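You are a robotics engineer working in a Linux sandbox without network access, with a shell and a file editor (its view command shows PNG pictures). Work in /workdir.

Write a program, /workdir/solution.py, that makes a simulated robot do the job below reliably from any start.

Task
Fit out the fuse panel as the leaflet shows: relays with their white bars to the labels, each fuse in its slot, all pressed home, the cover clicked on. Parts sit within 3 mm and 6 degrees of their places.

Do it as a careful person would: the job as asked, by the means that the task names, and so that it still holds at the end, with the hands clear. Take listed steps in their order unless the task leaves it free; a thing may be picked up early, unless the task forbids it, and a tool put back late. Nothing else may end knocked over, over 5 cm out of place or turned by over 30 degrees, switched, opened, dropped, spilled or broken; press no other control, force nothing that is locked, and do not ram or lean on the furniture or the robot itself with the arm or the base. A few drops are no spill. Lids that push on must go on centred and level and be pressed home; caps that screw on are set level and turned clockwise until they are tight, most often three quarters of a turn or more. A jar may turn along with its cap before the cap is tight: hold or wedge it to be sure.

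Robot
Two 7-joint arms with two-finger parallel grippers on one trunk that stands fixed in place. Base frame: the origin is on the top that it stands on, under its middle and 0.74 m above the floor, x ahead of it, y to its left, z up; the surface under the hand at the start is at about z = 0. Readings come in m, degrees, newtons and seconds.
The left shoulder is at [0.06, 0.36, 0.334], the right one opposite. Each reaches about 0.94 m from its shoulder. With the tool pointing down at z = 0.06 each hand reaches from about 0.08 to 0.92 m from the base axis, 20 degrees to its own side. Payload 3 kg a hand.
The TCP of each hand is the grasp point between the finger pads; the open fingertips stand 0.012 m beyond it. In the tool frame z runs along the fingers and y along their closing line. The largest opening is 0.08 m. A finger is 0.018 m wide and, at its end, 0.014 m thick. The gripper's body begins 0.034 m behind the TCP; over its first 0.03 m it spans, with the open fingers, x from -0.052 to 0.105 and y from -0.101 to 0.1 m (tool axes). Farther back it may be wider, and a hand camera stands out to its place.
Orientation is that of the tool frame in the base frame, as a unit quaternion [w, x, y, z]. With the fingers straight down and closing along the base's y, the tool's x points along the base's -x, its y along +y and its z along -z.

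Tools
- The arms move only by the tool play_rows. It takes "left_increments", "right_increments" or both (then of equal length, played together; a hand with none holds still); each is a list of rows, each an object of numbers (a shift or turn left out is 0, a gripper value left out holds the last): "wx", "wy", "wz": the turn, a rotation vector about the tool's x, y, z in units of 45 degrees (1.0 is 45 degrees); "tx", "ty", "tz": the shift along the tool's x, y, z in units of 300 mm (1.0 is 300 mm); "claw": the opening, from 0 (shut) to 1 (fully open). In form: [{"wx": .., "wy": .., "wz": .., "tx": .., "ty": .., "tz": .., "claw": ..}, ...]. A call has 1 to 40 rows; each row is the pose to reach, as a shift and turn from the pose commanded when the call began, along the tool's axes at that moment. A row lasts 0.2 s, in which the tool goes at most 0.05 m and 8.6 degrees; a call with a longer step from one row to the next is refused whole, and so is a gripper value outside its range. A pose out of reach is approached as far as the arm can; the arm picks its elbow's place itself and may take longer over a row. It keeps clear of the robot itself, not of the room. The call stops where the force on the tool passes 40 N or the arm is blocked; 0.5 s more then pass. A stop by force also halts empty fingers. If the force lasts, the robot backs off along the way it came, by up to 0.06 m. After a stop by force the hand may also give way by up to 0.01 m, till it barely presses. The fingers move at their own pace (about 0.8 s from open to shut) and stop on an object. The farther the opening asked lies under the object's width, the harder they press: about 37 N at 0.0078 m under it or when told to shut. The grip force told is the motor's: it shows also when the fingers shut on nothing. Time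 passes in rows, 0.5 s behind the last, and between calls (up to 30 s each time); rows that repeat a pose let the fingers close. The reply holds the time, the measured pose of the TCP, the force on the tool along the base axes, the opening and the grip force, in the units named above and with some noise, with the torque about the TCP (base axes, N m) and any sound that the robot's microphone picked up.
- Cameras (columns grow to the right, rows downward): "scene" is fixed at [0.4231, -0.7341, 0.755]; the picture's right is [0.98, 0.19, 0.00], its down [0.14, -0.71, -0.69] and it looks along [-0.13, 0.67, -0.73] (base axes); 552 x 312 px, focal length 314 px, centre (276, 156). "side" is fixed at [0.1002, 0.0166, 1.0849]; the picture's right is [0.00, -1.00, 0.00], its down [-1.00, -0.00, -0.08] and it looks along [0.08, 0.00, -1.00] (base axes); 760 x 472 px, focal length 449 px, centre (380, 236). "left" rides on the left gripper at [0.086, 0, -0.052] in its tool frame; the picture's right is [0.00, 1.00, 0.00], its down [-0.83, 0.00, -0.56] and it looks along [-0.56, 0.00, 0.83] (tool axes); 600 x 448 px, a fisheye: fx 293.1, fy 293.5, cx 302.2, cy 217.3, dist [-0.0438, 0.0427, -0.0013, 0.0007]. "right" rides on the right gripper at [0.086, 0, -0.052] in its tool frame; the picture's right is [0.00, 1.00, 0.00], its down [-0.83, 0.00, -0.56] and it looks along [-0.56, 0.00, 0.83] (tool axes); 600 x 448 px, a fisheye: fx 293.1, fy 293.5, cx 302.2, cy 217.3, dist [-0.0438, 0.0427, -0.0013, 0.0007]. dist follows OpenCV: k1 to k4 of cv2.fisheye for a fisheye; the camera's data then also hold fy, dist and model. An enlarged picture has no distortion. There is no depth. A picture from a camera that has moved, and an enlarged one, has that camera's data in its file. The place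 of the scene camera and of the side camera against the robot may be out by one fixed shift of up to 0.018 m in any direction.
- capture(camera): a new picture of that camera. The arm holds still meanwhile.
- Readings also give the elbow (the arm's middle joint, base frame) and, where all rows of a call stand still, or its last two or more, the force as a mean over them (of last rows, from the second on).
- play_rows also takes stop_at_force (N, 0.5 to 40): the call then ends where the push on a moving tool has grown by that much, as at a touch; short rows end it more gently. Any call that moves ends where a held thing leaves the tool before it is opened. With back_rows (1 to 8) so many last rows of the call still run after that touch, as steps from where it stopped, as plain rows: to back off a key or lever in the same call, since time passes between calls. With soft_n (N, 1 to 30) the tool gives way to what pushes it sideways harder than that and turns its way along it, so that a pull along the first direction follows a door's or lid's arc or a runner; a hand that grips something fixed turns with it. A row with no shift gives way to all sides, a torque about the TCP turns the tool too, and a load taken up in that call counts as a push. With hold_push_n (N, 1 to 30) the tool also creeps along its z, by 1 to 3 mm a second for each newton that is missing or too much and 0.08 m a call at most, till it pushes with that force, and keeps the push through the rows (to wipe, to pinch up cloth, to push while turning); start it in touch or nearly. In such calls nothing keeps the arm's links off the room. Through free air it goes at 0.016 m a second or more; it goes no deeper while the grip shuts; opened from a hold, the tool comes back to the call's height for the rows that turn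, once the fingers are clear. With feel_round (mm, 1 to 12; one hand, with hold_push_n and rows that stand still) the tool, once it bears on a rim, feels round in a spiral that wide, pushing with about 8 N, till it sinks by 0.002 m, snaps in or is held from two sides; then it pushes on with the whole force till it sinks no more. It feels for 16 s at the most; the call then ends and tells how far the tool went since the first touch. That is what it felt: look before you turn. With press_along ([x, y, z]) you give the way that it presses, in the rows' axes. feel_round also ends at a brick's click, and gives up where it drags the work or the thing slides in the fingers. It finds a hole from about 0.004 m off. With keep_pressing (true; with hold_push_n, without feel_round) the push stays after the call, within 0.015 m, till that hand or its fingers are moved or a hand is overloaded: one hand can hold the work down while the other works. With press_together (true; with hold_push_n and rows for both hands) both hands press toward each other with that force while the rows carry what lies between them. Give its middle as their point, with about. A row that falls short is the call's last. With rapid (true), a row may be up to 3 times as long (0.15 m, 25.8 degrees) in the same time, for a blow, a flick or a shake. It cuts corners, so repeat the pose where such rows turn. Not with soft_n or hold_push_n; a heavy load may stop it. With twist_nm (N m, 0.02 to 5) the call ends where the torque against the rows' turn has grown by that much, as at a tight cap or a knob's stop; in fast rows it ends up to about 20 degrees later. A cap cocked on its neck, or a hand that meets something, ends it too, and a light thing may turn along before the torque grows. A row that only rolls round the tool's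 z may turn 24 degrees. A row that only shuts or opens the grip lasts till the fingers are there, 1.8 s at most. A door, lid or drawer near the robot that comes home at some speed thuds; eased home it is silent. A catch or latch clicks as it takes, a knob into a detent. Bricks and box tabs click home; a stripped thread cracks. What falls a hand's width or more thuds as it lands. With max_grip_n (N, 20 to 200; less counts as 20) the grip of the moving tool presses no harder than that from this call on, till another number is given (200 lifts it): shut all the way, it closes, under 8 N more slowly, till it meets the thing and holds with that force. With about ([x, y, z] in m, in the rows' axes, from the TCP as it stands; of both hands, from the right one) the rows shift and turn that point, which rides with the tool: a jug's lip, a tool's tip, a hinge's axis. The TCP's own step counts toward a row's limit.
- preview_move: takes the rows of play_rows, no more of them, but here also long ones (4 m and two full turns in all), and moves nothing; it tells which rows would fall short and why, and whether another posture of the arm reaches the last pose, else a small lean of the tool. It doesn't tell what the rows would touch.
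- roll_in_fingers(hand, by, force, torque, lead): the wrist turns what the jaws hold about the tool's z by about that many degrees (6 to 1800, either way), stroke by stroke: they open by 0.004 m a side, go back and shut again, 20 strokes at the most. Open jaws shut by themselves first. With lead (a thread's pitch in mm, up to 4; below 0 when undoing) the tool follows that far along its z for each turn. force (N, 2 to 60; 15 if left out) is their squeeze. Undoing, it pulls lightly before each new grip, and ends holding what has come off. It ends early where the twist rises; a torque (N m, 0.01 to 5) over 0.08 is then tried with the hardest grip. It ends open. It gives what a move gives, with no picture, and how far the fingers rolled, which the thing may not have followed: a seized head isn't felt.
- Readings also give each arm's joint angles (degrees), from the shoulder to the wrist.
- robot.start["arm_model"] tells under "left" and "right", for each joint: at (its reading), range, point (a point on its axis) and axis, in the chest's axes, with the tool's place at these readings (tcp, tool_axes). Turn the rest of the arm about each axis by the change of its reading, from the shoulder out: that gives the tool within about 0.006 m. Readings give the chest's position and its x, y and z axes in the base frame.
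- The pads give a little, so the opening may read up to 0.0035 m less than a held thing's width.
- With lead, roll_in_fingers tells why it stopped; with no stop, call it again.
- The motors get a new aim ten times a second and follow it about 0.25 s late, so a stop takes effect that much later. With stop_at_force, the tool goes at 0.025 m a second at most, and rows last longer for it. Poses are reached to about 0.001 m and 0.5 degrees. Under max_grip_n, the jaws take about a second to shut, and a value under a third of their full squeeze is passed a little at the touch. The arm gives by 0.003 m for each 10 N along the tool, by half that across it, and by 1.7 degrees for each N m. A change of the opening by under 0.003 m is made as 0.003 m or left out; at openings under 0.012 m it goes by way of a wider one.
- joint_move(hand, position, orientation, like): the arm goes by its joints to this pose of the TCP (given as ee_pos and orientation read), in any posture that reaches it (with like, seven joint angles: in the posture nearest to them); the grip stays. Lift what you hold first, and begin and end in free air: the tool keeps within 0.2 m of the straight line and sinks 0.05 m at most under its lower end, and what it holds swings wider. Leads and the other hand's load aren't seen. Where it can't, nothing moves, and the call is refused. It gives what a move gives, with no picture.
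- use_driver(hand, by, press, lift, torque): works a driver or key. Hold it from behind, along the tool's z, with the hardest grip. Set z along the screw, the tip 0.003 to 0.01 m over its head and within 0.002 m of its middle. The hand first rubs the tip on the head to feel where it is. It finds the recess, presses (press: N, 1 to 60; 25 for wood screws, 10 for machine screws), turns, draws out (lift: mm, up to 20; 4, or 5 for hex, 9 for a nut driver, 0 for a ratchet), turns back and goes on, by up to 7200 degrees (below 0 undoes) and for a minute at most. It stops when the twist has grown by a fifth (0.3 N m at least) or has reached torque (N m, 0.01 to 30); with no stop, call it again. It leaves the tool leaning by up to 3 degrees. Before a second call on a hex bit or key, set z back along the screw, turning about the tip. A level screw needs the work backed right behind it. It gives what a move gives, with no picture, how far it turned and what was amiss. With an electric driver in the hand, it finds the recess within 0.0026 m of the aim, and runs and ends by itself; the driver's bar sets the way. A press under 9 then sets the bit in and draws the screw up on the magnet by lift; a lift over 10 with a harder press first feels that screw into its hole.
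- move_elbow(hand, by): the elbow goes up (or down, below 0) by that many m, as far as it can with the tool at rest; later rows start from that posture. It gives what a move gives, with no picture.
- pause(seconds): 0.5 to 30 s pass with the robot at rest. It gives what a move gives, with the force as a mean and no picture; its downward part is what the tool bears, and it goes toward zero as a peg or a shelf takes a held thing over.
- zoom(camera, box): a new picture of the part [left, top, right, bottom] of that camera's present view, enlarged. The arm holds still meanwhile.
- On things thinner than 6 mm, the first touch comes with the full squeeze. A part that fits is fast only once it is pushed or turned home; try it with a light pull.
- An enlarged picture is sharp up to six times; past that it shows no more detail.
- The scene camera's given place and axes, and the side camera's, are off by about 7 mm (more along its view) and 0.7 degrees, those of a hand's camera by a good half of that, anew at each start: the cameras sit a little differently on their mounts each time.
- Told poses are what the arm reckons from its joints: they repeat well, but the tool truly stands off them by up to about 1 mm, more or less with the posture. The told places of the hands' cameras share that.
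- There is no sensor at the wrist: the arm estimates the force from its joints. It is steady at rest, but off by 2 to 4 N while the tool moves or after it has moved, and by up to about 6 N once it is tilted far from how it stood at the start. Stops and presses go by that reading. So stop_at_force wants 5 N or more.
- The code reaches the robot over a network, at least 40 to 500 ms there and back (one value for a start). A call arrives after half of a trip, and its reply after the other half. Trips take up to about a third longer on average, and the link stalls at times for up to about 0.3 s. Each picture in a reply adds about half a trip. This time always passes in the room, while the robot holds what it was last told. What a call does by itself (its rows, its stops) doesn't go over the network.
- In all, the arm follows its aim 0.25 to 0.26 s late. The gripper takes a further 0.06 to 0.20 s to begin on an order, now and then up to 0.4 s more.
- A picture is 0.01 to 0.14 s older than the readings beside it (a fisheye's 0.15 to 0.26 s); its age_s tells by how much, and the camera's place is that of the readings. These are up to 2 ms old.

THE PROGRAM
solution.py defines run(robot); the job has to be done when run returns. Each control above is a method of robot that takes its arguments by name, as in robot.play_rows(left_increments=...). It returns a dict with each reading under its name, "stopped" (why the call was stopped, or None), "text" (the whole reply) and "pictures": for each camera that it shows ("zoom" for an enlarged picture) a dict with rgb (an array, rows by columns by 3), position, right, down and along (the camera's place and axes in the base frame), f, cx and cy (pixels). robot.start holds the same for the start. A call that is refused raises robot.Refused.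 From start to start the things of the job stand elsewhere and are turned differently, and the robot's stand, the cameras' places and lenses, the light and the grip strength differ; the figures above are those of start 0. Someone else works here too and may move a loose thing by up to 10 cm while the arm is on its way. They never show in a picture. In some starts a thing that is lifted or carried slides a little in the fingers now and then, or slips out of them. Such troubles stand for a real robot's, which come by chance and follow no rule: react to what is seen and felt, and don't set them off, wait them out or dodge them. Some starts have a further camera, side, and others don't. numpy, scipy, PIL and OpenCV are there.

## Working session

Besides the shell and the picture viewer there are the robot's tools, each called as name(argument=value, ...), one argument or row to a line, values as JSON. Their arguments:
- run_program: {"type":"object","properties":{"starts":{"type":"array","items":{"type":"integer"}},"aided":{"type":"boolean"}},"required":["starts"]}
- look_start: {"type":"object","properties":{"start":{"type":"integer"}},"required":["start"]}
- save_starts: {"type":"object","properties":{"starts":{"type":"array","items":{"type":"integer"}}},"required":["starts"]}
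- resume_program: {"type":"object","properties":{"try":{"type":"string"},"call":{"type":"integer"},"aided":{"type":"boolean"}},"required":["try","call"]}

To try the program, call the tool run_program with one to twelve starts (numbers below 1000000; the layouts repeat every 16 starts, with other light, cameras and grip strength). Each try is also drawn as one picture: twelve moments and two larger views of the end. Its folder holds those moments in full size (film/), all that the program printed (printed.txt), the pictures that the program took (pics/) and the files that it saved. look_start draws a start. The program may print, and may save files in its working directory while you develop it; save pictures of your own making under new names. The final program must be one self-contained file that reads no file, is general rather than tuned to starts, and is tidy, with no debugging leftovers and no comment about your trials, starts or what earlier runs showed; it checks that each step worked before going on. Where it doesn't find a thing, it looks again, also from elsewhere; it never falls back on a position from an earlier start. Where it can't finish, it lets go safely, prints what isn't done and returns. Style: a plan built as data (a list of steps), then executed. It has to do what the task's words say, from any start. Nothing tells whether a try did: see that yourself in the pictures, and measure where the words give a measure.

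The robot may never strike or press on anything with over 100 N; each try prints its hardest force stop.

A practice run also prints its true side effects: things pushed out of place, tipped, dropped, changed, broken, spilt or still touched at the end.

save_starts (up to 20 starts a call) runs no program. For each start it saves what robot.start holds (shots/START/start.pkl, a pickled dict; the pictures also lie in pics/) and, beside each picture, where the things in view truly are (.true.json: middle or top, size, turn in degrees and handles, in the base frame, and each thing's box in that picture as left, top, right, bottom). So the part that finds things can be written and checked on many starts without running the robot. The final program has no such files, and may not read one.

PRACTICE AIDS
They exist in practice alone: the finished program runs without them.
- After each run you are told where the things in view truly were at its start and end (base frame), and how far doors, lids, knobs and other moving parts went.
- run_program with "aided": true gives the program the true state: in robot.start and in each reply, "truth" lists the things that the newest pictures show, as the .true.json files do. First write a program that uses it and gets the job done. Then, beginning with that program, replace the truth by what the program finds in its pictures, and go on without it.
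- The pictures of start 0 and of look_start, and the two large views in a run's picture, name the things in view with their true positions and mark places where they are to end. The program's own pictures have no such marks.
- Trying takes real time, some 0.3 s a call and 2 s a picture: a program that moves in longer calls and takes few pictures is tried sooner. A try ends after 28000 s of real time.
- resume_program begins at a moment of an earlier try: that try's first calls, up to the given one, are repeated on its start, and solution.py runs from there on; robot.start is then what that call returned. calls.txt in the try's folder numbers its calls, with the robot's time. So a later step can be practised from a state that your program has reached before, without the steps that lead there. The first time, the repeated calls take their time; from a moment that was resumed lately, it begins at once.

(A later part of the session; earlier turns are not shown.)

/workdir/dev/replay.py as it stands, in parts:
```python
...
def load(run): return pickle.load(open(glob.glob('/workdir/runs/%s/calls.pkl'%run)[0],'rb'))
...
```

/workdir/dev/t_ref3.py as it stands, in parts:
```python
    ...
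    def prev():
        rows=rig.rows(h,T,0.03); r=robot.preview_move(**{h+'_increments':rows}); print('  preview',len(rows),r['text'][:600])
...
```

```bash
cd /workdir && python3 -c "
import pickle
L=pickle.load(open('runs/022_start12/prev.pkl','rb'))
for h,a,g,t1,t2 in L:
    print(h,a,round(float(g),3),'|',t1[:150].replace('\n',' '),'|',t2[:150].replace('\n',' '))
"
```

```text
right (0, -15, -15) 0.015 | right hand would fall short: row 1 (row 1: the arm would meet the robot's body; short by 0.142 m and 12.0 degrees; no clear posture reaches the last p | right hand would fall short: row 1 (row 1: the arm would meet the robot's body; short by 0.115 m and 11.0 degrees; no clear posture reaches the last p
right (0, -15, 0) 0.015 | right hand would fall short: row 1 (row 1: the arm would meet the robot's body; short by 0.139 m and 0.0 degrees; no clear posture reaches the last po | right hand would fall short: row 1 (row 1: the arm would meet the robot's body; short by 0.117 m and 0.0 degrees; no clear posture reaches the last po
right (0, -15, 15) 0.017 | right hand would fall short: row 1 (row 1: the arm would meet the robot's body; short by 0.137 m and 12.0 degrees; no clear posture reaches the last p | right hand would fall short: row 1 (row 1: the arm would meet the robot's body; short by 0.114 m and 11.0 degrees; no clear posture reaches the last p
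right (0, 0, -15) 0.005 | right hand would fall short: row 1 (row 1: the arm would meet the robot's body; short by 0.152 m and 17.0 degrees; no clear posture reaches the last p | right hand would fall short: row 1 (row 1: the arm would meet the robot's body; short by 0.127 m and 16.0 degrees; no clear posture reaches the last p
right (0, 0, 0) 0.006 | right hand would fall short: row 1 (row 1: the arm would meet the robot's body; short by 0.148 m and 12.0 degrees; no clear posture reaches the last p | right hand would fall short: row 1 (row 1: the arm would meet the robot's body; short by 0.127 m and 11.0 degrees; no clear posture reaches the last p
right (0, 0, 15) 0.006 | right hand would fall short: row 1 (row 1: the arm would meet the robot's body; short by 0.147 m and 17.0 degrees; no clear posture reaches the last p | right hand would fall short: row 1 (row 1: the arm would meet the robot's body; short by 0.124 m and 17.0 degrees; no clear posture reaches the last p
right (15, -15, -15) 0.009 | right hand would fall short: row 1 (row 1: the arm would meet the robot's body; short by 0.139 m and 18.0 degrees; no clear posture reaches the last p | right hand would fall short: row 1 (row 1: the arm would meet the robot's body; short by 0.117 m and 17.0 degrees; no clear posture reaches the last p
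right (15, -15, 0) 0.017 | right hand would fall short: row 1 (row 1: the arm would meet the robot's body; short by 0.144 m and 12.0 degrees; no clear posture reaches the last p | right hand would fall short: row 1 (row 1: the arm would meet the robot's body; short by 0.121 m and 11.0 degrees; no clear posture reaches the last p
right (15, -15, 15) 0.02 | right hand would fall short: row 1 (row 1: the arm would meet the robot's body; short by 0.141 m and 13.0 degrees; no clear posture reaches the last p | right hand would fall short: row 1 (row 1: the arm would meet the robot's body; short by 0.115 m and 12.0 degrees; no clear posture reaches the last p
right (15, 0, 0) 0.008 | right hand would fall short: row 1 (row 1: the arm would meet the robot's body; short by 0.15 m and 17.0 degrees; no clear posture reaches the last po | right hand would fall short: row 1 (row 1: the arm would meet the robot's body; short by 0.128 m and 17.0 degrees; no clear posture reaches the last p
right (15, 0, 15) 0.014 | right hand would fall short: row 1 (row 1: the arm would meet the robot's body; short by 0.151 m and 20.0 degrees; no clear posture reaches the last p | right hand would fall short: row 1 (row 1: the arm would meet the robot's body; short by 0.128 m and 20.0 degrees; no clear posture reaches the last p
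right (30, -15, 0) 0.003 | right hand would fall short: row 1 (row 1: the arm would meet the robot's body; short by 0.14 m and 22.0 degrees; no clear posture reaches the last po | right hand would fall short: row 1 (row 1: the arm would meet the robot's body; short by 0.12 m and 22.0 degrees; no clear posture reaches the last po
right (30, -15, 15) 0.01 | right hand would fall short: row 1 (row 1: the arm would meet the robot's body; short by 0.139 m and 22.0 degrees; no clear posture reaches the last p | right hand would fall short: row 1 (row 1: the arm would meet the robot's body; short by 0.115 m and 21.0 degrees; no clear posture reaches the last p
right (120, 30, 0) 0.015 | right hand would fall short: row 1 (row 1: the arm would meet the robot's body; short by 0.151 m and 102.0 degrees; no clear posture reaches the last  | right hand would fall short: row 1 (row 1: the arm would meet the robot's body; short by 0.13 m and 101.0 degrees; no clear posture reaches the last p
right (135, 30, 0) 0.004 | right hand would fall short: row 1 (row 1: the arm would meet the robot's body; short by 0.148 m and 110.0 degrees; no clear posture reaches the last  | right hand would fall short: row 1 (row 1: the arm would meet the robot's body; short by 0.128 m and 109.0 degrees; another posture of the arm reaches
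right (195, 30, -15) 0.011 | right hand would fall short: row 1 (row 1: the arm would meet the robot's body; short by 0.062 m and 56.0 degrees; no clear posture reaches the last p | right hand would fall short: row 1 (row 1: the arm would meet the robot's body; short by 0.019 m and 19.0 degrees; no clear posture reaches the last p
right (195, 30, 0) 0.007 | right hand would fall short: row 1 (row 1: the arm would meet the robot's body; short by 0.088 m and 77.0 degrees; no clear posture reaches the last p | right hand would fall short: row 1 (row 1: the arm would meet the robot's body; short by 0.097 m and 97.0 degrees; no clear posture reaches the last p
right (195, 30, 15) 0.004 | right hand would fall short: row 1 (row 1: the arm would meet the robot's body; short by 0.136 m and 120.0 degrees; no clear posture reaches the last  | right hand would fall short: row 1 (row 1: the arm would meet the robot's body; short by 0.123 m and 123.0 degrees; no clear posture reaches the last 
right (210, 15, -15) 0.01 | right hand would fall short: row 1 (row 1: the arm would meet the robot's body; short by 0.079 m and 63.0 degrees; no clear posture reaches the last p | right hand would fall short: row 1 (row 1: the arm would meet the robot's body; short by 0.082 m and 74.0 degrees; no clear posture reaches the last p
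right (210, 15, 0) 0.003 | right hand would fall short: row 1 (row 1: the arm would meet the robot's body; short by 0.127 m and 100.0 degrees; no clear posture reaches the last  | right hand would fall short: row 1 (row 1: the arm would meet the robot's body; short by 0.115 m and 104.0 degrees; no clear posture reaches the last 
right (210, 30, -15) 0.02 | right hand would fall short: row 1 (row 1: the arm would meet the robot's body; short by 0.074 m and 60.0 degrees; no clear posture reaches the last p | right hand would fall short: row 1 (row 1: the arm would meet the robot's body; short by 0.061 m and 56.0 degrees; no clear posture reaches the last p
right (210, 30, 0) 0.014 | right hand would fall short: row 1 (row 1: the arm would meet the robot's body; short by 0.118 m and 96.0 degrees; no clear posture reaches the last p | right hand would fall short: row 1 (row 1: the arm would meet the robot's body; short by 0.109 m and 102.0 degrees; no clear posture reaches the last 
right (300, -30, 0) 0.015 | right hand would fall short: row 1 (row 1: joint 4, 7 at its end (1 is at the shoulder); short by 0.036 m and 12.0 degrees; another posture of the arm | right hand would fall short: row 1 (row 1: joint 4, 7 at its end (1 is at the shoulder); short by 0.06 m and 22.0 degrees; no clear posture reaches th
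right (300, -15, 0) 0.005 | right hand would fall short: row 1 (row 1: joint 4, 7 at its end (1 is at the shoulder); short by 0.115 m and 36.0 degrees; no clear posture reaches t | right hand would fall short: row 1 (row 1: joint 4, 7 at its end (1 is at the shoulder); short by 0.104 m and 37.0 degrees; no clear posture reaches t
right (315, -15, -15) 0.008 | right hand would fall short: row 1 (row 1: the arm would meet the robot's body; short by 0.145 m and 31.0 degrees; no clear posture reaches the last p | right hand would fall short: row 1 (row 1: the arm would meet the robot's body; short by 0.133 m and 31.0 degrees; no clear posture reaches the last p
right (315, -15, 0) 0.019 | right hand would fall short: row 1 (row 1: the arm would meet the robot's body; short by 0.135 m and 32.0 degrees; no clear posture reaches the last p | right hand would fall short: row 1 (row 1: the arm would meet the robot's body; short by 0.116 m and 32.0 degrees; no clear posture reaches the last p
right (315, 0, 0) 0.008 | right hand would fall short: row 1 (row 1: the arm would meet the robot's body; short by 0.149 m and 38.0 degrees; no clear posture reaches the last p | right hand would fall short: row 1 (row 1: the arm would meet the robot's body; short by 0.126 m and 37.0 degrees; no clear posture reaches the last p
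right (330, -15, -15) 0.018 | right hand would fall short: row 1 (row 1: the arm would meet the robot's body; short by 0.132 m and 21.0 degrees; no clear posture reaches the last p | right hand would fall short: row 1 (row 1: the arm would meet the robot's body; short by 0.115 m and 20.0 degrees; no clear posture reaches the last p
right (330, -15, 0) 0.016 | right hand would fall short: row 1 (row 1: joint 4, 7 at its end (1 is at the shoulder); short by 0.13 m and 21.0 degrees; no clear posture reaches th | right hand would fall short: row 1 (row 1: joint 4, 7 at its end (1 is at the shoulder); short by 0.115 m and 21.0 degrees; no clear posture reaches t
right (330, 0, -15) 0.009 | right hand would fall short: row 1 (row 1: joint 4, 7 at its end (1 is at the shoulder); short by 0.142 m and 26.0 degrees; no clear posture reaches t | right hand would fall short: row 1 (row 1: the arm would meet the robot's body; short by 0.133 m and 28.0 degrees; no clear posture reaches the last p
right (330, 0, 0) 0.007 | right hand would fall short: row 1 (row 1: the arm would meet the robot's body; short by 0.15 m and 27.0 degrees; no clear posture reaches the last po | right hand would fall short: row 1 (row 1: the arm would meet the robot's body; short by 0.126 m and 26.0 degrees; no clear posture reaches the last p
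right (345, -15, -15) 0.017 | right hand would fall short: row 1 (row 1: joint 4, 7 at its end (1 is at the shoulder); short by 0.132 m and 12.0 degrees; no clear posture reaches t | right hand would fall short: row 1 (row 1: the arm would meet the robot's body; short by 0.117 m and 12.0 degrees; no clear posture reaches the last p
right (345, -15, 0) 0.016 | right hand would fall short: row 1 (row 1: the arm would meet the robot's body; short by 0.144 m and 12.0 degrees; no clear posture reaches the last p | right hand would fall short: row 1 (row 1: the arm would meet the robot's body; short by 0.119 m and 11.0 degrees; no clear posture reaches the last p
right (345, -15, 15) 0.013 | right hand would fall short: row 1 (row 1: the arm would meet the robot's body; short by 0.136 m and 18.0 degrees; no clear posture reaches the last p | right hand would fall short: row 1 (row 1: the arm would meet the robot's body; short by 0.115 m and 17.0 degrees; no clear posture reaches the last p
right (345, 0, -15) 0.006 | right hand would fall short: row 1 (row 1: the arm would meet the robot's body; short by 0.151 m and 20.0 degrees; no clear posture reaches the last p | right hand would fall short: row 1 (row 1: the arm would meet the robot's body; short by 0.135 m and 21.0 degrees; no clear posture reaches the last p
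right (345, 0, 0) 0.007 | right hand would fall short: row 1 (row 1: the arm would meet the robot's body; short by 0.154 m and 17.0 degrees; no clear posture reaches the last p | right hand would fall short: row 1 (row 1: the arm would meet the robot's body; short by 0.129 m and 17.0 degrees; no clear posture reaches the last p
left (0, -15, -15) 0.015 | left hand would fall short: row 1 (row 1: the arm would meet the other arm; short by 0.036 m and 3.0 degrees; no clear posture reaches the last pose f | left hand would fall short: row 1 (row 1: the arm would meet the robot's body; short by 0.03 m and 3.0 degrees; no clear posture reaches the last pose
left (0, -15, 0) 0.015 | left hand would fall short: row 1 (row 1: the arm would meet the robot's body; short by 0.033 m and 0.0 degrees; no clear posture reaches the last pos | left hand would fall short: row 1 (row 1: the arm would meet the robot's body; short by 0.03 m and 0.0 degrees; no clear posture reaches the last pose
left (0, -15, 15) 0.017 | left hand would fall short: row 1 (row 1: the arm would meet the other arm; short by 0.046 m and 4.0 degrees; no clear posture reaches the last pose f | left hand would fall short: row 1 (row 1: the arm would meet the other arm; short by 0.04 m and 4.0 degrees; no clear posture reaches the last pose fr
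left (0, 0, -15) 0.005 | left hand would fall short: row 1 (row 1: the arm would meet the other arm; short by 0.056 m and 6.0 degrees; no clear posture reaches the last pose f | left hand would fall short: row 1 (row 1: the arm would meet the robot's body; short by 0.042 m and 5.0 degrees; no clear posture reaches the last pos
left (0, 0, 0) 0.006 | left hand would fall short: row 1 (row 1: the arm would meet the robot's body; short by 0.044 m and 4.0 degrees; no clear posture reaches the last pos | left hand would fall short: row 1 (row 1: the arm would meet the robot's body; short by 0.041 m and 4.0 degrees; no clear posture reaches the last pos
left (0, 0, 15) 0.006 | left hand would fall short: row 1 (row 1: the arm would meet the other arm; short by 0.056 m and 6.0 degrees; no clear posture reaches the last pose f | left hand would fall short: row 1 (row 1: the arm would meet the other arm; short by 0.049 m and 6.0 degrees; no clear posture reaches the last pose f
left (15, -15, -15) 0.009 | left hand would fall short: row 1 (row 1: the arm would meet the other arm; short by 0.042 m and 5.0 degrees; no clear posture reaches the last pose f | left hand would fall short: row 1 (row 1: the arm would meet the robot's body; short by 0.032 m and 4.0 degrees; no clear posture reaches the last pos
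left (15, -15, 0) 0.017 | left hand would fall short: row 1 (row 1: the arm would meet the robot's body; short by 0.034 m and 3.0 degrees; no clear posture reaches the last pos | left hand would fall short: row 1 (row 1: the arm would meet the robot's body; short by 0.03 m and 3.0 degrees; no clear posture reaches the last pose
left (15, -15, 15) 0.02 | left hand would fall short: row 1 (row 1: the arm would meet the other arm; short by 0.035 m and 3.0 degrees; no clear posture reaches the last pose f | left hand would fall short: row 1 (row 1: the arm would meet the other arm; short by 0.031 m and 3.0 degrees; no clear posture reaches the last pose f
left (15, 0, 0) 0.008 | left hand would fall short: row 1 (row 1: the arm would meet the robot's body; short by 0.046 m and 5.0 degrees; no clear posture reaches the last pos | left hand would fall short: row 1 (row 1: the arm would meet the robot's body; short by 0.041 m and 5.0 degrees; no clear posture reaches the last pos
left (15, 0, 15) 0.014 | left hand would fall short: row 1 (row 1: the arm would meet the other arm; short by 0.058 m and 8.0 degrees; no clear posture reaches the last pose f | left hand would fall short: row 1 (row 1: the arm would meet the other arm; short by 0.051 m and 8.0 degrees; no clear posture reaches the last pose f
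left (30, -15, 0) 0.003 | left hand would fall short: row 1 (row 1: the arm would meet the robot's body; short by 0.034 m and 5.0 degrees; no clear posture reaches the last pos | left hand would fall short: row 1 (row 1: the arm would meet the robot's body; short by 0.03 m and 5.0 degrees; no clear posture reaches the last pose
left (30, -15, 15) 0.01 | left hand would fall short: row 1 (row 1: the arm would meet the robot's body; short by 0.035 m and 6.0 degrees; no clear posture reaches the last pos | left hand would fall short: row 1 (row 1: the arm would meet the robot's body; short by 0.031 m and 6.0 degrees; no clear posture reaches the last pos
left (120, 30, 0) 0.015 | left hand would fall short: row 1 (row 1: the arm would meet the robot's body; short by 0.095 m and 63.0 degrees; no clear posture reaches the last po | left hand would fall short: row 1 (row 1: the arm would meet the robot's body; short by 0.08 m and 61.0 degrees; no clear posture reaches the last pos
left (135, 30, 0) 0.004 | left hand would fall short: row 1 (row 1: the arm would meet the robot's body; short by 0.097 m and 72.0 degrees; no clear posture reaches the last po | left hand would fall short: row 1 (row 1: the arm would meet the robot's body; short by 0.076 m and 65.0 degrees; no clear posture reaches the last po
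left (195, 30, -15) 0.011 | left hand would fall short: row 1 (row 1: the arm would meet the robot's body; short by 0.072 m and 66.0 degrees; no clear posture reaches the last po | left hand would fall short: row 1 (row 1: joint 2, 7 at its end (1 is at the shoulder); short by 0.046 m and 47.0 degrees; no clear posture reaches th
left (195, 30, 0) 0.007 | left hand would fall short: row 1 (row 1: the arm would meet the robot's body; short by 0.098 m and 85.0 degrees; no clear posture reaches the last po | left hand would fall short: row 1 (row 1: the arm would meet the robot's body; short by 0.062 m and 61.0 degrees; no clear posture reaches the last po
left (195, 30, 15) 0.004 | left hand would fall short: row 1 (row 1: the arm would meet the robot's body; short by 0.11 m and 93.0 degrees; no clear posture reaches the last pos | left hand would fall short: row 1 (row 1: the arm would meet the robot's body; short by 0.085 m and 82.0 degrees; no clear posture reaches the last po
left (210, 15, -15) 0.01 | left hand would fall short: row 1 (row 1: the arm would meet the robot's body; short by 0.095 m and 77.0 degrees; no clear posture reaches the last po | left hand would fall short: row 1 (row 1: the arm would meet the robot's body; short by 0.055 m and 50.0 degrees; no clear posture reaches the last po
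left (210, 15, 0) 0.003 | left hand would fall short: row 1 (row 1: the arm would meet the robot's body; short by 0.107 m and 85.0 degrees; no clear posture reaches the last po | left hand would fall short: row 1 (row 1: the arm would meet the robot's body; short by 0.082 m and 74.0 degrees; no clear posture reaches the last po
left (210, 30, -15) 0.02 | left hand would fall short: row 1 (row 1: the arm would meet the robot's body; short by 0.091 m and 74.0 degrees; no clear posture reaches the last po | left hand would fall short: row 1 (row 1: the arm would meet the robot's body; short by 0.057 m and 52.0 degrees; no clear posture reaches the last po
left (210, 30, 0) 0.014 | left hand would fall short: row 1 (row 1: the arm would meet the robot's body; short by 0.099 m and 80.0 degrees; no clear posture reaches the last po | left hand would fall short: row 1 (row 1: the arm would meet the robot's body; short by 0.069 m and 64.0 degrees; no clear posture reaches the last po
left (300, -30, 0) 0.015 | left hand would fall short: row 1 (row 1: the arm is stretched; short by 0.082 m and 27.0 degrees; no clear posture reaches the last pose from here) | left hand would fall short: row 1 (row 1: the arm is stretched; short by 0.072 m and 27.0 degrees; no clear posture reaches the last pose from here)
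left (300, -15, 0) 0.005 | left hand would fall short: row 1 (row 1: the arm would meet the other arm; short by 0.054 m and 18.0 degrees; no clear posture reaches the last pose  | left hand would fall short: row 1 (row 1: the arm would meet the other arm; short by 0.048 m and 18.0 degrees; no clear posture reaches the last pose 
left (315, -15, -15) 0.008 | left hand would fall short: row 1 (row 1: the arm would meet the other arm; short by 0.067 m and 14.0 degrees; no clear posture reaches the last pose  | left hand would fall short: row 1 (row 1: the arm would meet the robot's body; short by 0.051 m and 12.0 degrees; no clear posture reaches the last po
left (315, -15, 0) 0.019 | left hand would fall short: row 1 (row 1: the arm would meet the other arm; short by 0.042 m and 11.0 degrees; no clear posture reaches the last pose  | left hand would fall short: row 1 (row 1: the arm would meet the other arm; short by 0.036 m and 11.0 degrees; no clear posture reaches the last pose 
left (315, 0, 0) 0.008 | left hand would fall short: row 1 (row 1: the arm would meet the robot's body; short by 0.042 m and 11.0 degrees; no clear posture reaches the last po | left hand would fall short: row 1 (row 1: the arm would meet the robot's body; short by 0.037 m and 11.0 degrees; no clear posture reaches the last po
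left (330, -15, -15) 0.018 | left hand would fall short: row 1 (row 1: the arm would meet the other arm; short by 0.043 m and 7.0 degrees; no clear posture reaches the last pose f | left hand would fall short: row 1 (row 1: the arm would meet the robot's body; short by 0.033 m and 6.0 degrees; no clear posture reaches the last pos
left (330, -15, 0) 0.016 | left hand would fall short: row 1 (row 1: the arm would meet the robot's body; short by 0.035 m and 6.0 degrees; no clear posture reaches the last pos | left hand would fall short: row 1 (row 1: the arm would meet the other arm; short by 0.031 m and 6.0 degrees; no clear posture reaches the last pose f
left (330, 0, -15) 0.009 | left hand would fall short: row 1 (row 1: the arm would meet the other arm; short by 0.046 m and 8.0 degrees; no clear posture reaches the last pose f | left hand would fall short: row 1 (row 1: the arm would meet the robot's body; short by 0.04 m and 8.0 degrees; no clear posture reaches the last pose
left (330, 0, 0) 0.007 | left hand would fall short: row 1 (row 1: the arm would meet the robot's body; short by 0.047 m and 8.0 degrees; no clear posture reaches the last pos | left hand would fall short: row 1 (row 1: the arm would meet the robot's body; short by 0.041 m and 8.0 degrees; no clear posture reaches the last pos
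left (345, -15, -15) 0.017 | left hand would fall short: row 1 (row 1: the arm would meet the other arm; short by 0.035 m and 3.0 degrees; no clear posture reaches the last pose f | left hand would fall short: row 1 (row 1: the arm would meet the robot's body; short by 0.033 m and 3.0 degrees; no clear posture reaches the last pos
left (345, -15, 0) 0.016 | left hand would fall short: row 1 (row 1: the arm would meet the robot's body; short by 0.036 m and 3.0 degrees; no clear posture reaches the last pos | left hand would fall short: row 1 (row 1: the arm would meet the robot's body; short by 0.032 m and 3.0 degrees; no clear posture reaches the last pos
left (345, -15, 15) 0.013 | left hand would fall short: row 1 (row 1: the arm would meet the other arm; short by 0.056 m and 7.0 degrees; no clear posture reaches the last pose f | left hand would fall short: row 1 (row 1: the arm would meet the other arm; short by 0.049 m and 7.0 degrees; no clear posture reaches the last pose f
left (345, 0, -15) 0.006 | left hand would fall short: row 1 (row 1: the arm would meet the other arm; short by 0.051 m and 6.0 degrees; no clear posture reaches the last pose f | left hand would fall short: row 1 (row 1: the arm would meet the robot's body; short by 0.043 m and 6.0 degrees; no clear posture reaches the last pos
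left (345, 0, 0) 0.007 | left hand would fall short: row 1 (row 1: the arm would meet the robot's body; short by 0.047 m and 5.0 degrees; no clear posture reaches the last pos | left hand would fall short: row 1 (row 1: the arm would meet the robot's body; short by 0.042 m and 5.0 degrees; no clear posture reaches the last pos
```

```bash
cd /workdir && cat src/00_head.py src/10_geom.py src/20_robot.py
```

```text
"""Fit out the fuse panel: three relays, eight fuses, then the cover.

The parts lie on their sides. One hand picks a part up across its width and
passes it to the other, which takes it by the head and presses it home. A part
that lies badly for this is first laid on the wooden holder. Everything is found
with the hand cameras, which are calibrated on the panel's slots.
"""
import colorsys
import itertools
from collections import Counter, namedtuple

import cv2
import numpy as np
from scipy import ndimage
from scipy.optimize import least_squares
from scipy.spatial.transform import Rotation

MM = 0.001
HANDS = ("left", "right")
OTHER = {"left": "right", "right": "left"}
SIDE = {"left": 1, "right": -1}


class Trouble(Exception):
    """A step did not work out."""


class Refusal(Trouble):
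    """The robot would not carry out a call."""


# ---------------------------------------------------------------- poses and boxes

def shift(x=0.0, y=0.0, z=0.0):
    T = np.eye(4)
    T[:3, 3] = x, y, z
    return T


def turn(axis, degrees):
    T = np.eye(4)
    T[:3, :3] = Rotation.from_euler(axis, degrees, degrees=True).as_matrix()
    return T


def twist(v):
    """The pose for a shift v[:3] (m) and a rotation vector v[3:] (rad)."""
    T = shift(*v[:3])
    T[:3, :3] = Rotation.from_rotvec(v[3:]).as_matrix()
    return T


def untwist(T):
    return np.r_[T[:3, 3], Rotation.from_matrix(T[:3, :3]).as_rotvec()]


def inv(T):
    return np.linalg.inv(T)


def apply(T, points):
    return np.asarray(points, float) @ np.swapaxes(T[..., :3, :3], -1, -2) + (
        T[:3, 3] if T.ndim == 2 else T[..., None, :3, 3])


def norm(v):
    return np.linalg.norm(v, axis=-1)


def heading(v):
    return np.degrees(np.arctan2(v[1], v[0]))


def raised(T, height):
    return shift(z=height) @ T


def rotation_of(T):
    return shift(*-T[:3, 3]) @ T


def spun(T, degrees, axis="z"):
    """The pose turned about an axis of the outer frame through its own origin."""
    return shift(*T[:3, 3]) @ turn(axis, degrees) @ rotation_of(T)


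def tipped(T, angles):
    """The pose tipped by each of these angles toward every side."""
    return [spun(spun(spun(T, -yaw), angle, "x"), yaw) for angle in angles for yaw in range(0, 360, 45)]


def alike(a, b, distance, degrees):
    way = untwist(inv(a) @ b)
    return norm(way[:3]) < distance and np.degrees(norm(way[3:])) < degrees


def levelled(T, z):
    return shift(*T[:2, 3], z) @ turn("z", heading(T[:3, 0]))


def tool_down(place, yaw, tilt=0.0):
    """Fingers down, the camera's side (tool x) toward yaw; a positive tilt raises the camera."""
    return shift(*place) @ turn("z", yaw) @ turn("x", 180) @ turn("y", tilt)


def box(x, y, z, T=np.eye(4)):
    """A box from its three ranges (mm) in frame T, as (pose of its middle, half sizes)."""
    ends = np.array([x, y, z], float) * MM
    return T @ shift(*ends.mean(1)), (ends[:, 1] - ends[:, 0]) / 2


def placed(T, boxes):
    return [(T @ middle, half) for middle, half in boxes]


def grown(boxes, margin):
    return [(middle, half + margin) for middle, half in boxes]


def corners(one_box):
    middle, half = one_box
    return apply(middle, np.array(list(itertools.product((-1, 1), repeat=3))) * half)


def distance_to(boxes, points):
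    """Signed distance of each point to the nearest box."""
    best = np.full(points.shape[:-1], np.inf)
    for middle, half in boxes:
        over = np.abs((points - middle[:3, 3]) @ middle[:3, :3]) - half
        best = np.minimum(best, norm(np.maximum(over, 0)) + np.minimum(over.max(-1), 0))
    return best


def near(boxes, points, reach):
    return [b for b in boxes if distance_to([b], points).min() < reach]


def hidden(boxes, eye, points):
    """Which points have a box between them and the eye."""
    out = np.zeros(len(points), bool)
    for middle, half in boxes:
        start = (eye - middle[:3, 3]) @ middle[:3, :3]
        way = (points - eye) @ middle[:3, :3] + 1e-12
        a, b = (-half - start) / way, (half - start) / way
        enter, leave = np.minimum(a, b).max(1), np.maximum(a, b).min(1)
        out |= (enter < leave) & (leave > 0) & (enter < 1)
    return out


# ---------------------------------------------------------------- the robot's shape

FINGERTIP = 12 * MM
PAD_HALF = 8.75 * MM
FULL_OPENING = 80 * MM
CAMERA_MOUNT = shift(0.086, 0, -0.052) @ turn("y", -34.2) @ turn("z", 90)
ROBOT_POST = [box((-52, 52), (-52, 52), (0, 48)), box((-130, 72), (-30, 30), (40, 106)),
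              box((-25, 25), (-25, 25), (0, 900), shift(z=0.1) @ turn("y", -12))]
ARM_FEET = [box((back, front), (-wide, wide), (0, high), shift(0.06, 0.36 * side)) for side in (1, -1)
            for back, front, wide, high in ((-150, 25, 94, 75), (0, 54, 62, 60), (0, 72, 36, 50),
                                            (-100, 28, 62, 280), (0, 48, 48, 280), (0, 62, 30, 280))]
UPPER_ARM, ELBOW, WRIST, PALM = 4, 6, 10, 13


def hand_boxes(opening):
    """The fingers and the palm in the tool frame."""
    boxes = [box((-21, 21), (-101, 101), (-100, -34))]
    for side in (0, 180):
        finger = turn("z", side) @ shift(y=opening / 2)
        boxes += [box((-9, 9), (0, 14.5), (-5.5, 12), finger), box((-10, 10), (9, 21), (-15, -5), finger),
                  box((-11, 11), (11, 26), (-34, -15), finger)]
    return boxes


def finger_points(opening):
    """Points on the skin of both fingers in the tool frame."""
    rings = [(12, 0, 14.5), (4, 0, 14.5), (-5, 0, 15), (-14, 12, 21), (-23, 11, 26), (-33, 11, 26)]
    points = np.array([(x, y + opening / 2 / MM, z) for z, inner, outer in rings
                       for x in np.linspace(-8.75, 8.75, 5) for y in np.linspace(inner, outer, 4)
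                       if abs(x) == 8.75 or y in (inner, outer)]) * MM
    return np.vstack([points, points * [1, -1, 1]])


PALM_BALLS = np.array(
    [(x, y, -46, 14) for x in (-9, 9) for y in np.linspace(-89, 89, 13)]
    + [(0, y, z, 26) for z in (-66, -86) for y in np.linspace(-78, 78, 7)]
    + [(-43, y, z, 14) for y in (-8, 8) for z in (-53, -73)]
    + [(93, 0, -63, 21), (70, 0, -75, 12), (50, 0, -83, 12), (0, 0, -130, 50), (0, 0, -165, 55)]) * MM


class Arm:
    """Kinematics of one arm; joint angles are in radians, one posture a row."""

    def __init__(self, model, chest):
        self.at = np.radians(model["at"])
        self.low, self.high = np.radians(model["range"]).T
        self.points = np.array(model["point"]) + chest
        self.axes = np.array(model["axis"]) / norm(np.array(model["axis"]))[:, None]
        self.tool = shift(*(np.array(model["tcp"]) + chest))
        self.tool[:3, :3] = Rotation.from_matrix(np.array(model["tool_axes"]).T).as_matrix()
        likely = np.radians([(-70, 80), (-70, 50), (-70, 90), (80, 165), (-90, 90), (10, 100), (-200, 110)])
        cramped = np.radians([(-80, 80), (-20, 30), (-90, 90), (150, 170), (-150, 150), (-25, 20), (-200, 110)])
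        self.seeds = np.vstack([np.random.default_rng(0).uniform(*r.T, (48, 7)) for r in (likely, cramped)])

    def chain(self, q):
        """Points and axes of the joints, and the tool's pose."""
        T = np.tile(np.eye(4), (len(q), 1, 1))
        points, axes = [], []
        for k in range(7):
            points.append(T[:, :3, :3] @ self.points[k] + T[:, :3, 3])
            axes.append(T[:, :3, :3] @ self.axes[k])
            step = np.tile(np.eye(4), (len(q), 1, 1))
            step[:, :3, :3] = Rotation.from_rotvec(np.outer(q[:, k] - self.at[k], self.axes[k])).as_matrix()
            step[:, :3, 3] = self.points[k] - step[:, :3, :3] @ self.points[k]
            T = T @ step
        return np.stack(points, 1), np.stack(axes, 1), T @ self.tool

    def solve(self, goal, q, rounds=40):
        """Postures near q that put the tool at goal, and which of them do."""
        spare = np.radians(2)
        for _ in range(rounds):
            points, axes, T = self.chain(q)
            wrong = Rotation.from_matrix(goal[:3, :3] @ np.swapaxes(T[:, :3, :3], 1, 2)).as_rotvec()
            error = np.c_[goal[:3, 3] - T[:, :3, 3], 0.3 * wrong]
            if norm(error).max() < 0.2 * MM:
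                break
            J = np.concatenate([np.cross(axes, T[:, None, :3, 3] - points), 0.3 * axes], 2)
            ease = np.clip(np.minimum(q - self.low, self.high - q) / 0.5, 0.05, 1)[:, :, None]
            damped = np.swapaxes(J, 1, 2) @ (ease * J) + 2e-4 * np.eye(6)
            step = (ease * J @ np.linalg.solve(damped, error[:, :, None]))[:, :, 0]
            step /= np.maximum(1, np.abs(step).max(1, keepdims=True) / 0.5)
            q = np.clip(q + step, self.low + spare, self.high - spare)
        return q, norm(error) < 1 * MM

    def strain(self, q):
        """A cost that grows near the ends of the joints' ranges."""
        room = np.degrees(np.minimum(q - self.low, self.high - q))
        return (np.maximum(0, 1 - room / [25, 25, 25, 14, 25, 25, 30]) ** 2 + np.maximum(0, 2 - room / 3.5)).sum(-1)

    def balls(self, q):
        """Balls (x, y, z, radius) round the links from the foot on, and the tool's pose."""
        points, axes, T = self.chain(q)
        shoulder, upper, elbow, wrist = points[:, 1], points[:, 2], points[:, 3], points[:, 4]
        fore = wrist + axes[:, 4] * ((elbow - wrist) * axes[:, 4]).sum(1, keepdims=True)
        head = apply(T, [(0, 0, -0.207), (0, 0, -0.25)])
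        chain = [(shoulder * [1, 1, h], 0.057) for h in (0.4, 0.7)]
        chain += [(shoulder + axes[:, 1] * side * 0.06, 0.07) for side in (1, -1)]
        chain += [(shoulder + (upper - shoulder) * a, 0.07) for a in (0.35, 0.7)] + [(elbow, 0.1)]
        chain += [(fore + (wrist - fore) * a, 0.07) for a in (0.15, 0.45, 0.72)]
        chain += [(wrist, 0.085), (head[:, 0], 0.055), (head[:, 1], 0.05)]
        return np.stack([np.c_[middle, np.full(len(q), r)] for middle, r in chain], 1), T


def box_gap(boxes, balls):
    """The least gap between the boxes and a set of balls, for each posture."""
    return (distance_to(boxes, balls[..., :3]) - balls[..., 3]).min(1)


def ball_gap(a, b):
    """The least gap between two sets of balls, for each posture."""
    return (norm(a[:, :, None, :3] - b[:, None, :, :3]) - a[:, :, None, 3] - b[:, None, :, 3]).min((1, 2))
```

```bash
cd /workdir && cat src/40_rig.py src/45_grasp.py
```

```text
# ---------------------------------------------------------------- moving and looking

PARKED = np.radians([30, -63, -56, 117, -50, 103, -49])
ROOM_WANTED = np.array([0.025, 0.02, 0.04])
CRAMPED = 0.035


class Rig:
    """The robot with what it was last told and read, and ways for its arms round the obstacles."""

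    def __init__(self, robot, obstacles):
        self.robot, self.obstacles = robot, obstacles
        self.read = dict(robot.start)
        chest = np.array(self.read["chest position"])
        self.arm = {h: Arm(robot.start["arm_model"][h], chest) for h in HANDS}
        self.lens = {h: robot.start["pictures"][h] for h in HANDS}
        self.aim = {h: self.pose(h) for h in HANDS}
        self.camera_fix = {h: np.eye(4) for h in HANDS}
        self.load = {h: np.zeros((0, 4)) for h in HANDS}
        self.unreached = {h: [] for h in HANDS}
        self.snaps = 0
        self.random = np.random.default_rng(1)

    def call(self, name, **arguments):
        try:
            reply = getattr(self.robot, name)(**arguments)
        except self.robot.Refused as refusal:
            raise Refusal(f"{name} was refused: {refusal}") from None
        self.read.update(reply)
        self.snaps += any(sound in reply["text"] for sound in ("snap", "click"))
        return reply

    def pose(self, hand):
        T = shift(*self.read[hand + "_ee_pos"])
        T[:3, :3] = Rotation.from_quat(np.roll(self.read[hand + "_orientation"], -1)).as_matrix()
        return T

    def joints(self, hand):
        return np.radians(self.read[hand + "_joint angles"])

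    def opening(self, hand):
        return self.read[hand + "_opening"]

    def force(self, hand):
        return np.array(self.read[hand + "_ft_force"])

    # ---- straight moves

    def rows(self, hand, goal, step, opening=None, hold=0):
        way = untwist(inv(self.aim[hand]) @ goal)
        count = int(max(1, np.ceil(norm(way[:3]) / step), np.ceil(np.degrees(norm(way[3:])) / 7)))
        count = min(count, 40 - hold)
        units = way / ([0.3] * 3 + [np.pi / 4] * 3)
        claw = {} if opening is None else {"claw": float(opening / FULL_OPENING)}
        return [{**dict(zip(("tx", "ty", "tz", "wx", "wy", "wz"), (units * min(1, k / count)).tolist())), **claw}
                for k in range(1, count + hold + 1)]

    def slide(self, hand, goal, step=0.03, opening=None, hold=0, **options):
        """Move the tool along a straight line."""
        start = self.aim[hand]
        reply = self.call("play_rows", **{hand + "_increments": self.rows(hand, goal, step, opening, hold)},
                          **options)
        self.aim[hand] = goal.copy()
        if reply["stopped"] and "on the row's line" in reply["text"]:
            way = untwist(inv(start) @ goal)
            done = untwist(inv(start) @ self.pose(hand))[:3] @ way[:3] / max(way[:3] @ way[:3], 1e-12)
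            self.aim[hand] = start @ twist(way * np.clip(done, 0, 1))
        elif reply["stopped"] or "short" in reply["text"]:
            self.aim[hand] = self.pose(hand)
        return reply

    def preview(self, hand, goal):
        return self.call("preview_move", **{hand + "_increments": self.rows(hand, goal, 1)[-1:]})["text"]

    def grip(self, hand, opening):
        self.slide(hand, self.aim[hand], opening=opening)
        return self.opening(hand)

    # ---- postures

    def balls(self, hand, q):
        """Balls round the arm, the hand and its load, for each posture."""
        links, T = self.arm[hand].balls(q)
        reach = self.opening(hand) / 2 + 0.012
        tips = [(0, side * reach, z, 0.017) for side in (-1, 1) for z in (0.002, -0.022)]
        own = np.vstack([PALM_BALLS, tips, self.load[hand]])
        radii = np.broadcast_to(own[:, 3:], (len(q), len(own), 1))
        return np.concatenate([links, np.concatenate([apply(T, own[:, :3]), radii], 2)], 1)

    def room_from_body(self, hand, balls):
        """How far the arm keeps from the robot's body and from itself, less what the robot wants to spare."""
        arm = balls[:, ELBOW:balls.shape[1] - len(self.load[hand])]
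        shoulder = self.balls(OTHER[hand], self.joints(OTHER[hand])[None])[:, :UPPER_ARM]
        return np.min([box_gap(ARM_FEET, arm) - 0.02, box_gap(ROBOT_POST, arm), ball_gap(arm, shoulder),
                       ball_gap(balls[:, :UPPER_ARM + 1], arm[:, WRIST - ELBOW:]) - 0.025], 0)

    def rooms(self, hand, q):
        """For each posture, the room from the table and the things, from the body and from the other arm."""
        balls = self.balls(hand, q)
        moving = balls[:, ELBOW:]
        things = np.minimum(box_gap(self.obstacles(), moving), (moving[..., 2] - moving[..., 3]).min(1))
        other = self.balls(OTHER[hand], self.joints(OTHER[hand])[None])[:, UPPER_ARM:]
        return np.c_[things, self.room_from_body(hand, balls), ball_gap(moving, other)]

    def postures(self, hand, poses):
        """Postures for the first pose from which the tool can go on through the others.

        Gives (cost, postures along the poses), the cheapest first.
        """
        arm, now = self.arm[hand], self.joints(hand)
        q, good = arm.solve(poses[-1], np.vstack([now, arm.seeds]))
        path = [q[good]]
        for pose in poses[-2::-1]:
            if not len(path[0]):
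                return []
            q, good = arm.solve(pose, path[0], 25)
            good &= np.abs(q - path[0]).max(1) < 1.2
            path = [p[good] for p in [q] + path]
        if not len(path[0]):
            return []
        cost, things, body = 0.15 * np.abs(path[0] - now).max(1), np.inf, np.inf
        for q in path:
            balls = self.balls(hand, q)
            things = np.minimum(things, box_gap(self.obstacles(), balls[:, ELBOW:PALM]))
            body = np.minimum(body, self.room_from_body(hand, balls))
            low = np.maximum(0, 0.5 - balls[:, ELBOW, 2]) * 4 + np.maximum(0, 0.2 - balls[:, WRIST, 2]) * 10
            cost = cost + (arm.strain(q) + low) / len(path)
        cost += np.maximum(0, 1 - things / 0.04) ** 2 + 2 * np.maximum(0, 1 - body / CRAMPED) ** 2
        return [(cost[k], np.array([q[k] for q in path])) for k in np.argsort(cost)
                if things[k] > 0.003 and body[k] > -0.02]

    def effort(self, hand, poses):
        """The cost of the best posture for these poses; infinite where the hand can't get to the first."""
        options = self.postures(hand, poses)
        if not options or self.rooms(hand, options[0][1][:1])[0, 0] < 0.005:
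            return np.inf
        return options[0][0] + 3 * sum(alike(poses[-1], T, 0.015, 10) for T in self.unreached[hand])

    # ---- moves by the joints

    def route(self, hand, goal):
        """Postures that lead to the goal posture: a tree grows from either end until they meet."""
        arm, ends = self.arm[hand], np.array([self.joints(hand), goal])
        rooms, places = self.rooms(hand, ends), arm.chain(ends)[2][:, :3, 3]

        def free(a, b):
            share = np.linspace(0, 1, int(np.abs(b - a).max() / 0.07) + 4)
            q = a + np.outer(share, b - a)
            tcp = arm.chain(q)[2][:, :3, 3]
            if (norm(tcp - tcp[0] - np.outer(share, tcp[-1] - tcp[0])).max() > 0.15
                    or tcp[:, 2].min() < min(tcp[0, 2], tcp[-1, 2]) - 0.035):
                return False
            near_the_ends = (rooms + 0.1 * norm(tcp[:, None] - places)[..., None]).min(1)
            return (self.rooms(hand, q) >= np.minimum(ROOM_WANTED, near_the_ends) - 0.003).all()

        def shortened(path):
            if len(path) < 2:
                return []
            k = next(k for k in range(len(path) - 1, 0, -1) if k == 1 or free(path[0], path[k]))
            return [path[k]] + shortened(path[k:])

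        if free(*ends):
            return [goal]
        trees = [[ends[0]]], [[ends[1]]]
        for k in range(900):
            target = self.random.normal(ends[0] + self.random.uniform() * (ends[1] - ends[0]), 0.15 + k / 900)
            branch = min(trees[k % 2], key=lambda path: norm(path[-1] - target))
            way = np.clip(target, arm.low + 0.12, arm.high - 0.12) - branch[-1]
            q = branch[-1] + way * min(1, self.random.uniform(0.2, 1.6) / norm(way))
            if free(branch[-1], q):
                trees[k % 2].append(branch + [q])
                other = min(trees[1 - k % 2], key=lambda path: norm(path[-1] - q))
                if free(q, other[-1]):
                    path = branch + [q] + other[::-1]
                    return shortened(path[::-1] if k % 2 else path)
        return None

    def joint_move(self, hand, q, T=None, halvings=3):
        """Go to a posture, in halves if the whole move is refused; gives the reason of a stop."""
        T = self.arm[hand].chain(q[None])[2][0] if T is None else T
        quaternion = np.roll(Rotation.from_matrix(T[:3, :3]).as_quat(), 1)
        try:
            stopped = self.call("joint_move", hand=hand, position=T[:3, 3].tolist(),
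                                orientation=quaternion.tolist(), like=np.degrees(q).tolist())["stopped"]
        except Refusal:
            if not halvings or halvings == 3 and "no clear posture" in self.preview(hand, T):
                raise
            return (self.joint_move(hand, (self.joints(hand) + q) / 2, None, halvings - 1)
                    or self.joint_move(hand, q, T, halvings - 1))
        self.aim[hand] = self.pose(hand) if stopped else T.copy()
        return stopped

    def go(self, hand, goal, T=None):
        """Go round the obstacles to a posture; tells whether it got there. From a knock it draws back."""
        way = self.route(hand, goal)
        for k, q in enumerate(way or []):
            before = self.joints(hand)
            try:
                stopped = self.joint_move(hand, q, T if k == len(way) - 1 else None)
            except Refusal:
                return False
            if stopped and "left the tool" in stopped:
                raise Trouble(f"the {hand} hand lost its load")
            if stopped:
                self.unreached[hand].append(self.arm[hand].chain(goal[None])[2][0])
                self.joint_move(hand, before)
                return False
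        return way is not None

    def park(self, hand):
        """Take the arm out to its side; tells whether it is there."""
        place = self.arm[hand].chain(PARKED[None])[2][0, :3, 3]
        return norm(self.pose(hand)[:3, 3] - place) < 0.03 or any(self.go(hand, PARKED) for _ in range(3))

    def travel(self, hand, poses, make_room=True):
        """Go to the first of the poses, in a posture from which the tool can slide on to the last."""
        paths = []
        for _, path in self.postures(hand, poses):
            if all(np.abs(path[0] - other[0]).max() > 0.35 for other in paths):
                paths.append(path)
        for attempt, path in enumerate(paths[:1] + paths[:4]):
            rooms = self.rooms(hand, np.vstack([np.linspace(self.joints(hand), path[0], 8)[2:], path]))
            if make_room and (attempt or rooms[:, 2].min() < 0.07):
                self.park(OTHER[hand])
            cramped = len(poses) > 1 and (rooms[6:, 1].min() < CRAMPED or self.arm[hand].strain(path).max() > 0.3)
            if self.go(hand, path[0], poses[0]) and not (cramped and "short" in self.preview(hand, poses[-1])):
                return
        self.unreached[hand].append(poses[-1])
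        raise Trouble(f"no way for the {hand} arm")

    # ---- the hands' cameras

    def hand_boxes(self):
        return [b for h in HANDS for b in placed(self.pose(h), hand_boxes(self.opening(h)))]

    def camera(self, hand):
        return View(self.lens[hand], self.pose(hand) @ CAMERA_MOUNT @ self.camera_fix[hand])

    def look(self, hand, target=None, radius=None):
        """A picture from the hand's camera: all of it, or enlarged round a ball."""
        if target is None:
            data = self.call("capture", camera=hand)["pictures"][hand]
        else:
            whole = self.camera(hand)
            reach = whole.data["f"] * radius / norm(target - whole.eye)
            size = np.array(whole.rgb.shape[1::-1])
            middle = np.clip(whole.pixels(target), 10, size - 10)
            edges = np.r_[np.maximum(middle - reach, 0), np.minimum(middle + reach, size)]
            data = self.call("zoom", camera=hand, box=np.round(edges).astype(int).tolist())["pictures"]["zoom"]
        told = shift(*data["position"])
        told[:3, :3] = Rotation.from_matrix(np.array([data["right"], data["down"], data["along"]]).T).as_matrix()
        view = View(data, told @ self.camera_fix[hand])
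        view.hand, view.told, view.tool, view.hand_boxes = hand, told, self.pose(hand), self.hand_boxes()
        return view


def looking_at(target, yaw, tilt, distance):
    """The tool's pose that has the target in the middle of the picture."""
    camera = tool_down((0, 0, 0), yaw, tilt) @ CAMERA_MOUNT
    return tool_down(target - camera[:3, 2] * distance - camera[:3, 3], yaw, tilt)


# ---------------------------------------------------------------- ways to take a part

Grasp = namedtuple("Grasp", "cost tool opening width")
PASSING_OFFSET = 10.25 * MM
FLOOR_GAP = 1.5 * MM
LAYING_TILTS = range(-45, 46, 3)


def clearance(tools, opening, boxes, floor):
    """How far the hand keeps from the boxes at each of the tool's poses; the fingers may come near the floor."""
    places = tools[:, :3, 3]
    higher = [b for b in near(boxes, places, 0.09) if corners(b)[:, 2].max() > floor + FLOOR_GAP]
    fingers = distance_to(higher, apply(tools, finger_points(opening))).min(1)
    middles = apply(tools, PALM_BALLS[:, :3])
    palm = (np.minimum(distance_to(near(boxes, places, 0.25), middles), middles[..., 2]) - PALM_BALLS[:, 3]).min(1)
    return np.minimum(fingers, palm - 2 * MM)


def tip_drop(tilt):
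    """How far the fingers reach below the TCP."""
    return FINGERTIP * np.cos(np.radians(tilt)) + PAD_HALF * np.sin(np.radians(abs(tilt)))


def laying_tilts(kind, held):
    """Tilts of the tool as (how upright the held part is then, tilt), the flattest first."""
    return sorted((round(kind.uprightness(tool_down((0, 0, 0), 0, tilt) @ held)), tilt) for tilt in LAYING_TILTS)


def grasps(part, boxes, to_pass):
    """Grasps across a resting part, never from head to legs, that keep clear of the boxes; the best first.

    To be passed on, a part is taken across its width near the legs, with the camera on their side.
    """
    T, kind = part.pose, part.kind
    if to_pass and kind.uprightness(T) > 10:
        return []
    points = apply(T, kind.corners)
    floor, top = points[:, 2].min(), apply(T, corners(kind.body))[:, 2].max()
    heights = {max(floor + FLOOR_GAP, top - depth * MM) for depth in ((17,) if to_pass else (17, 9, 5.5))}
    tilts = (0, -10) if to_pass else (0, 12, -12, 25, -25, 38, -38)
    found = []
    for (closing, along), side in itertools.product(itertools.permutations({0, 1, 2} - {np.abs(T[2, :3]).argmax()}),
                                                    (1, -1)):
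        if closing == 2 or to_pass and (along != 2 or side > 0):
            continue
        offsets = [PASSING_OFFSET] if to_pass else np.array([0, -6, 6, -11, 11] if along == 2 else [0, -3, 3]) * MM
        yaw = heading(side * T[:3, along])
        awkward = {tilt: abs(tilt) / 40 + laying_tilts(kind, inv(tool_down((0, 0, 0), yaw, tilt)) @ T)[0][0] / 12
                   for tilt in tilts}
        ways = list(itertools.product(tilts, offsets, heights))
        effort = np.array([awkward[tilt] + (not to_pass) * abs(offset) / 0.02 + (height - min(heights)) / 0.03
                           + (top - height < 6 * MM) * 0.5 for tilt, offset, height in ways])
        for skew in (0,) if to_pass else (0, 15, -15, 30, -30):
            frame = shift(*T[:2, 3]) @ turn("z", yaw + skew)
            across = apply(inv(frame), points)[:, 1]
            width, middle = np.ptp(across), (across.max() + across.min()) / 2
            tools = np.array([frame @ tool_down((offset, middle, height + tip_drop(tilt)), 0, tilt)
                              for tilt, offset, height in ways])
            for gaps in np.array([(5, 5), (3, 3), (1.5, 5), (5, 1.5), (1.5, 1.5)]) * MM:
                moved = tools @ shift(y=(gaps[0] - gaps[1]) / 2)
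                room = clearance(moved, width + gaps.sum(), boxes, floor)
                costs = (effort + abs(skew) / 15 + 3 * np.exp(-np.maximum(room, 0) / (1.5 * MM))
                         + 2 * np.exp(-gaps / MM).sum())
                found += [Grasp(costs[k], moved[k], width + gaps.sum(), width) for k in np.flatnonzero(room > 0.8 * MM)]
    return sorted(found, key=lambda grasp: grasp.cost)


def pulls(part, boxes):
    """Level shifts of several lengths along which a resting part can be drawn furthest from the boxes."""
    points = apply(part.pose, part.kind.shape.points[::3])
    walls = [b for b in near(boxes, points, 0.2) if corners(b)[:, 2].max() > points[:, 2].min() + 2 * MM]
    found = []
    for length in (0.025, 0.05, 0.09, 0.14):
        free = []
        for yaw in range(0, 360, 15):
            pull = turn("z", yaw)[:3, 0] * length
            steps = np.linspace(0, 1, int(length / (3 * MM)))[:, None, None]
            gaps = distance_to(walls, points + steps * pull).min(1)
            if gaps.min() > min(gaps[0], 4 * MM) - MM:
                free.append((gaps[-1], pull))
        found += [pull for _, pull in sorted(free, key=lambda pair: -pair[0])[:6:2]]
    return found


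def touches(part, boxes):
    """Poses of the shut fingers on a resting part's top that keep clear of the boxes, with their costs."""
    heights = apply(part.pose, corners(part.kind.body))[:, 2]
    for tilt, yaw in itertools.product((0, 15, -15, 30, -30, 42), range(0, 360, 30)):
        frame = shift(*part.pose[:2, 3], heights.max() + tip_drop(tilt)) @ turn("z", yaw)
        offsets = np.array([(0, 0, 0), (5, 0, 0), (-5, 0, 0), (0, 5, 0), (0, -5, 0)]) * MM
        tools = np.array([frame @ tool_down(offset, 0, tilt) for offset in offsets])
        rooms = clearance(tools, 0, boxes, heights.min())
        costs = abs(tilt) / 40 + norm(offsets) / 0.015 + 3 * np.exp(-np.maximum(rooms, 0) / (2 * MM))
        if rooms[costs.argmin()] > MM:
            yield costs.min(), tools[costs.argmin()]


def head_grasp(held, depth=13 * MM):
    """The receiver's tool in the frame of a part that the other hand holds at pose `held`."""
    return tool_down((0, 0, depth), 90 * round(heading(held[2, :2]) / 90))
```

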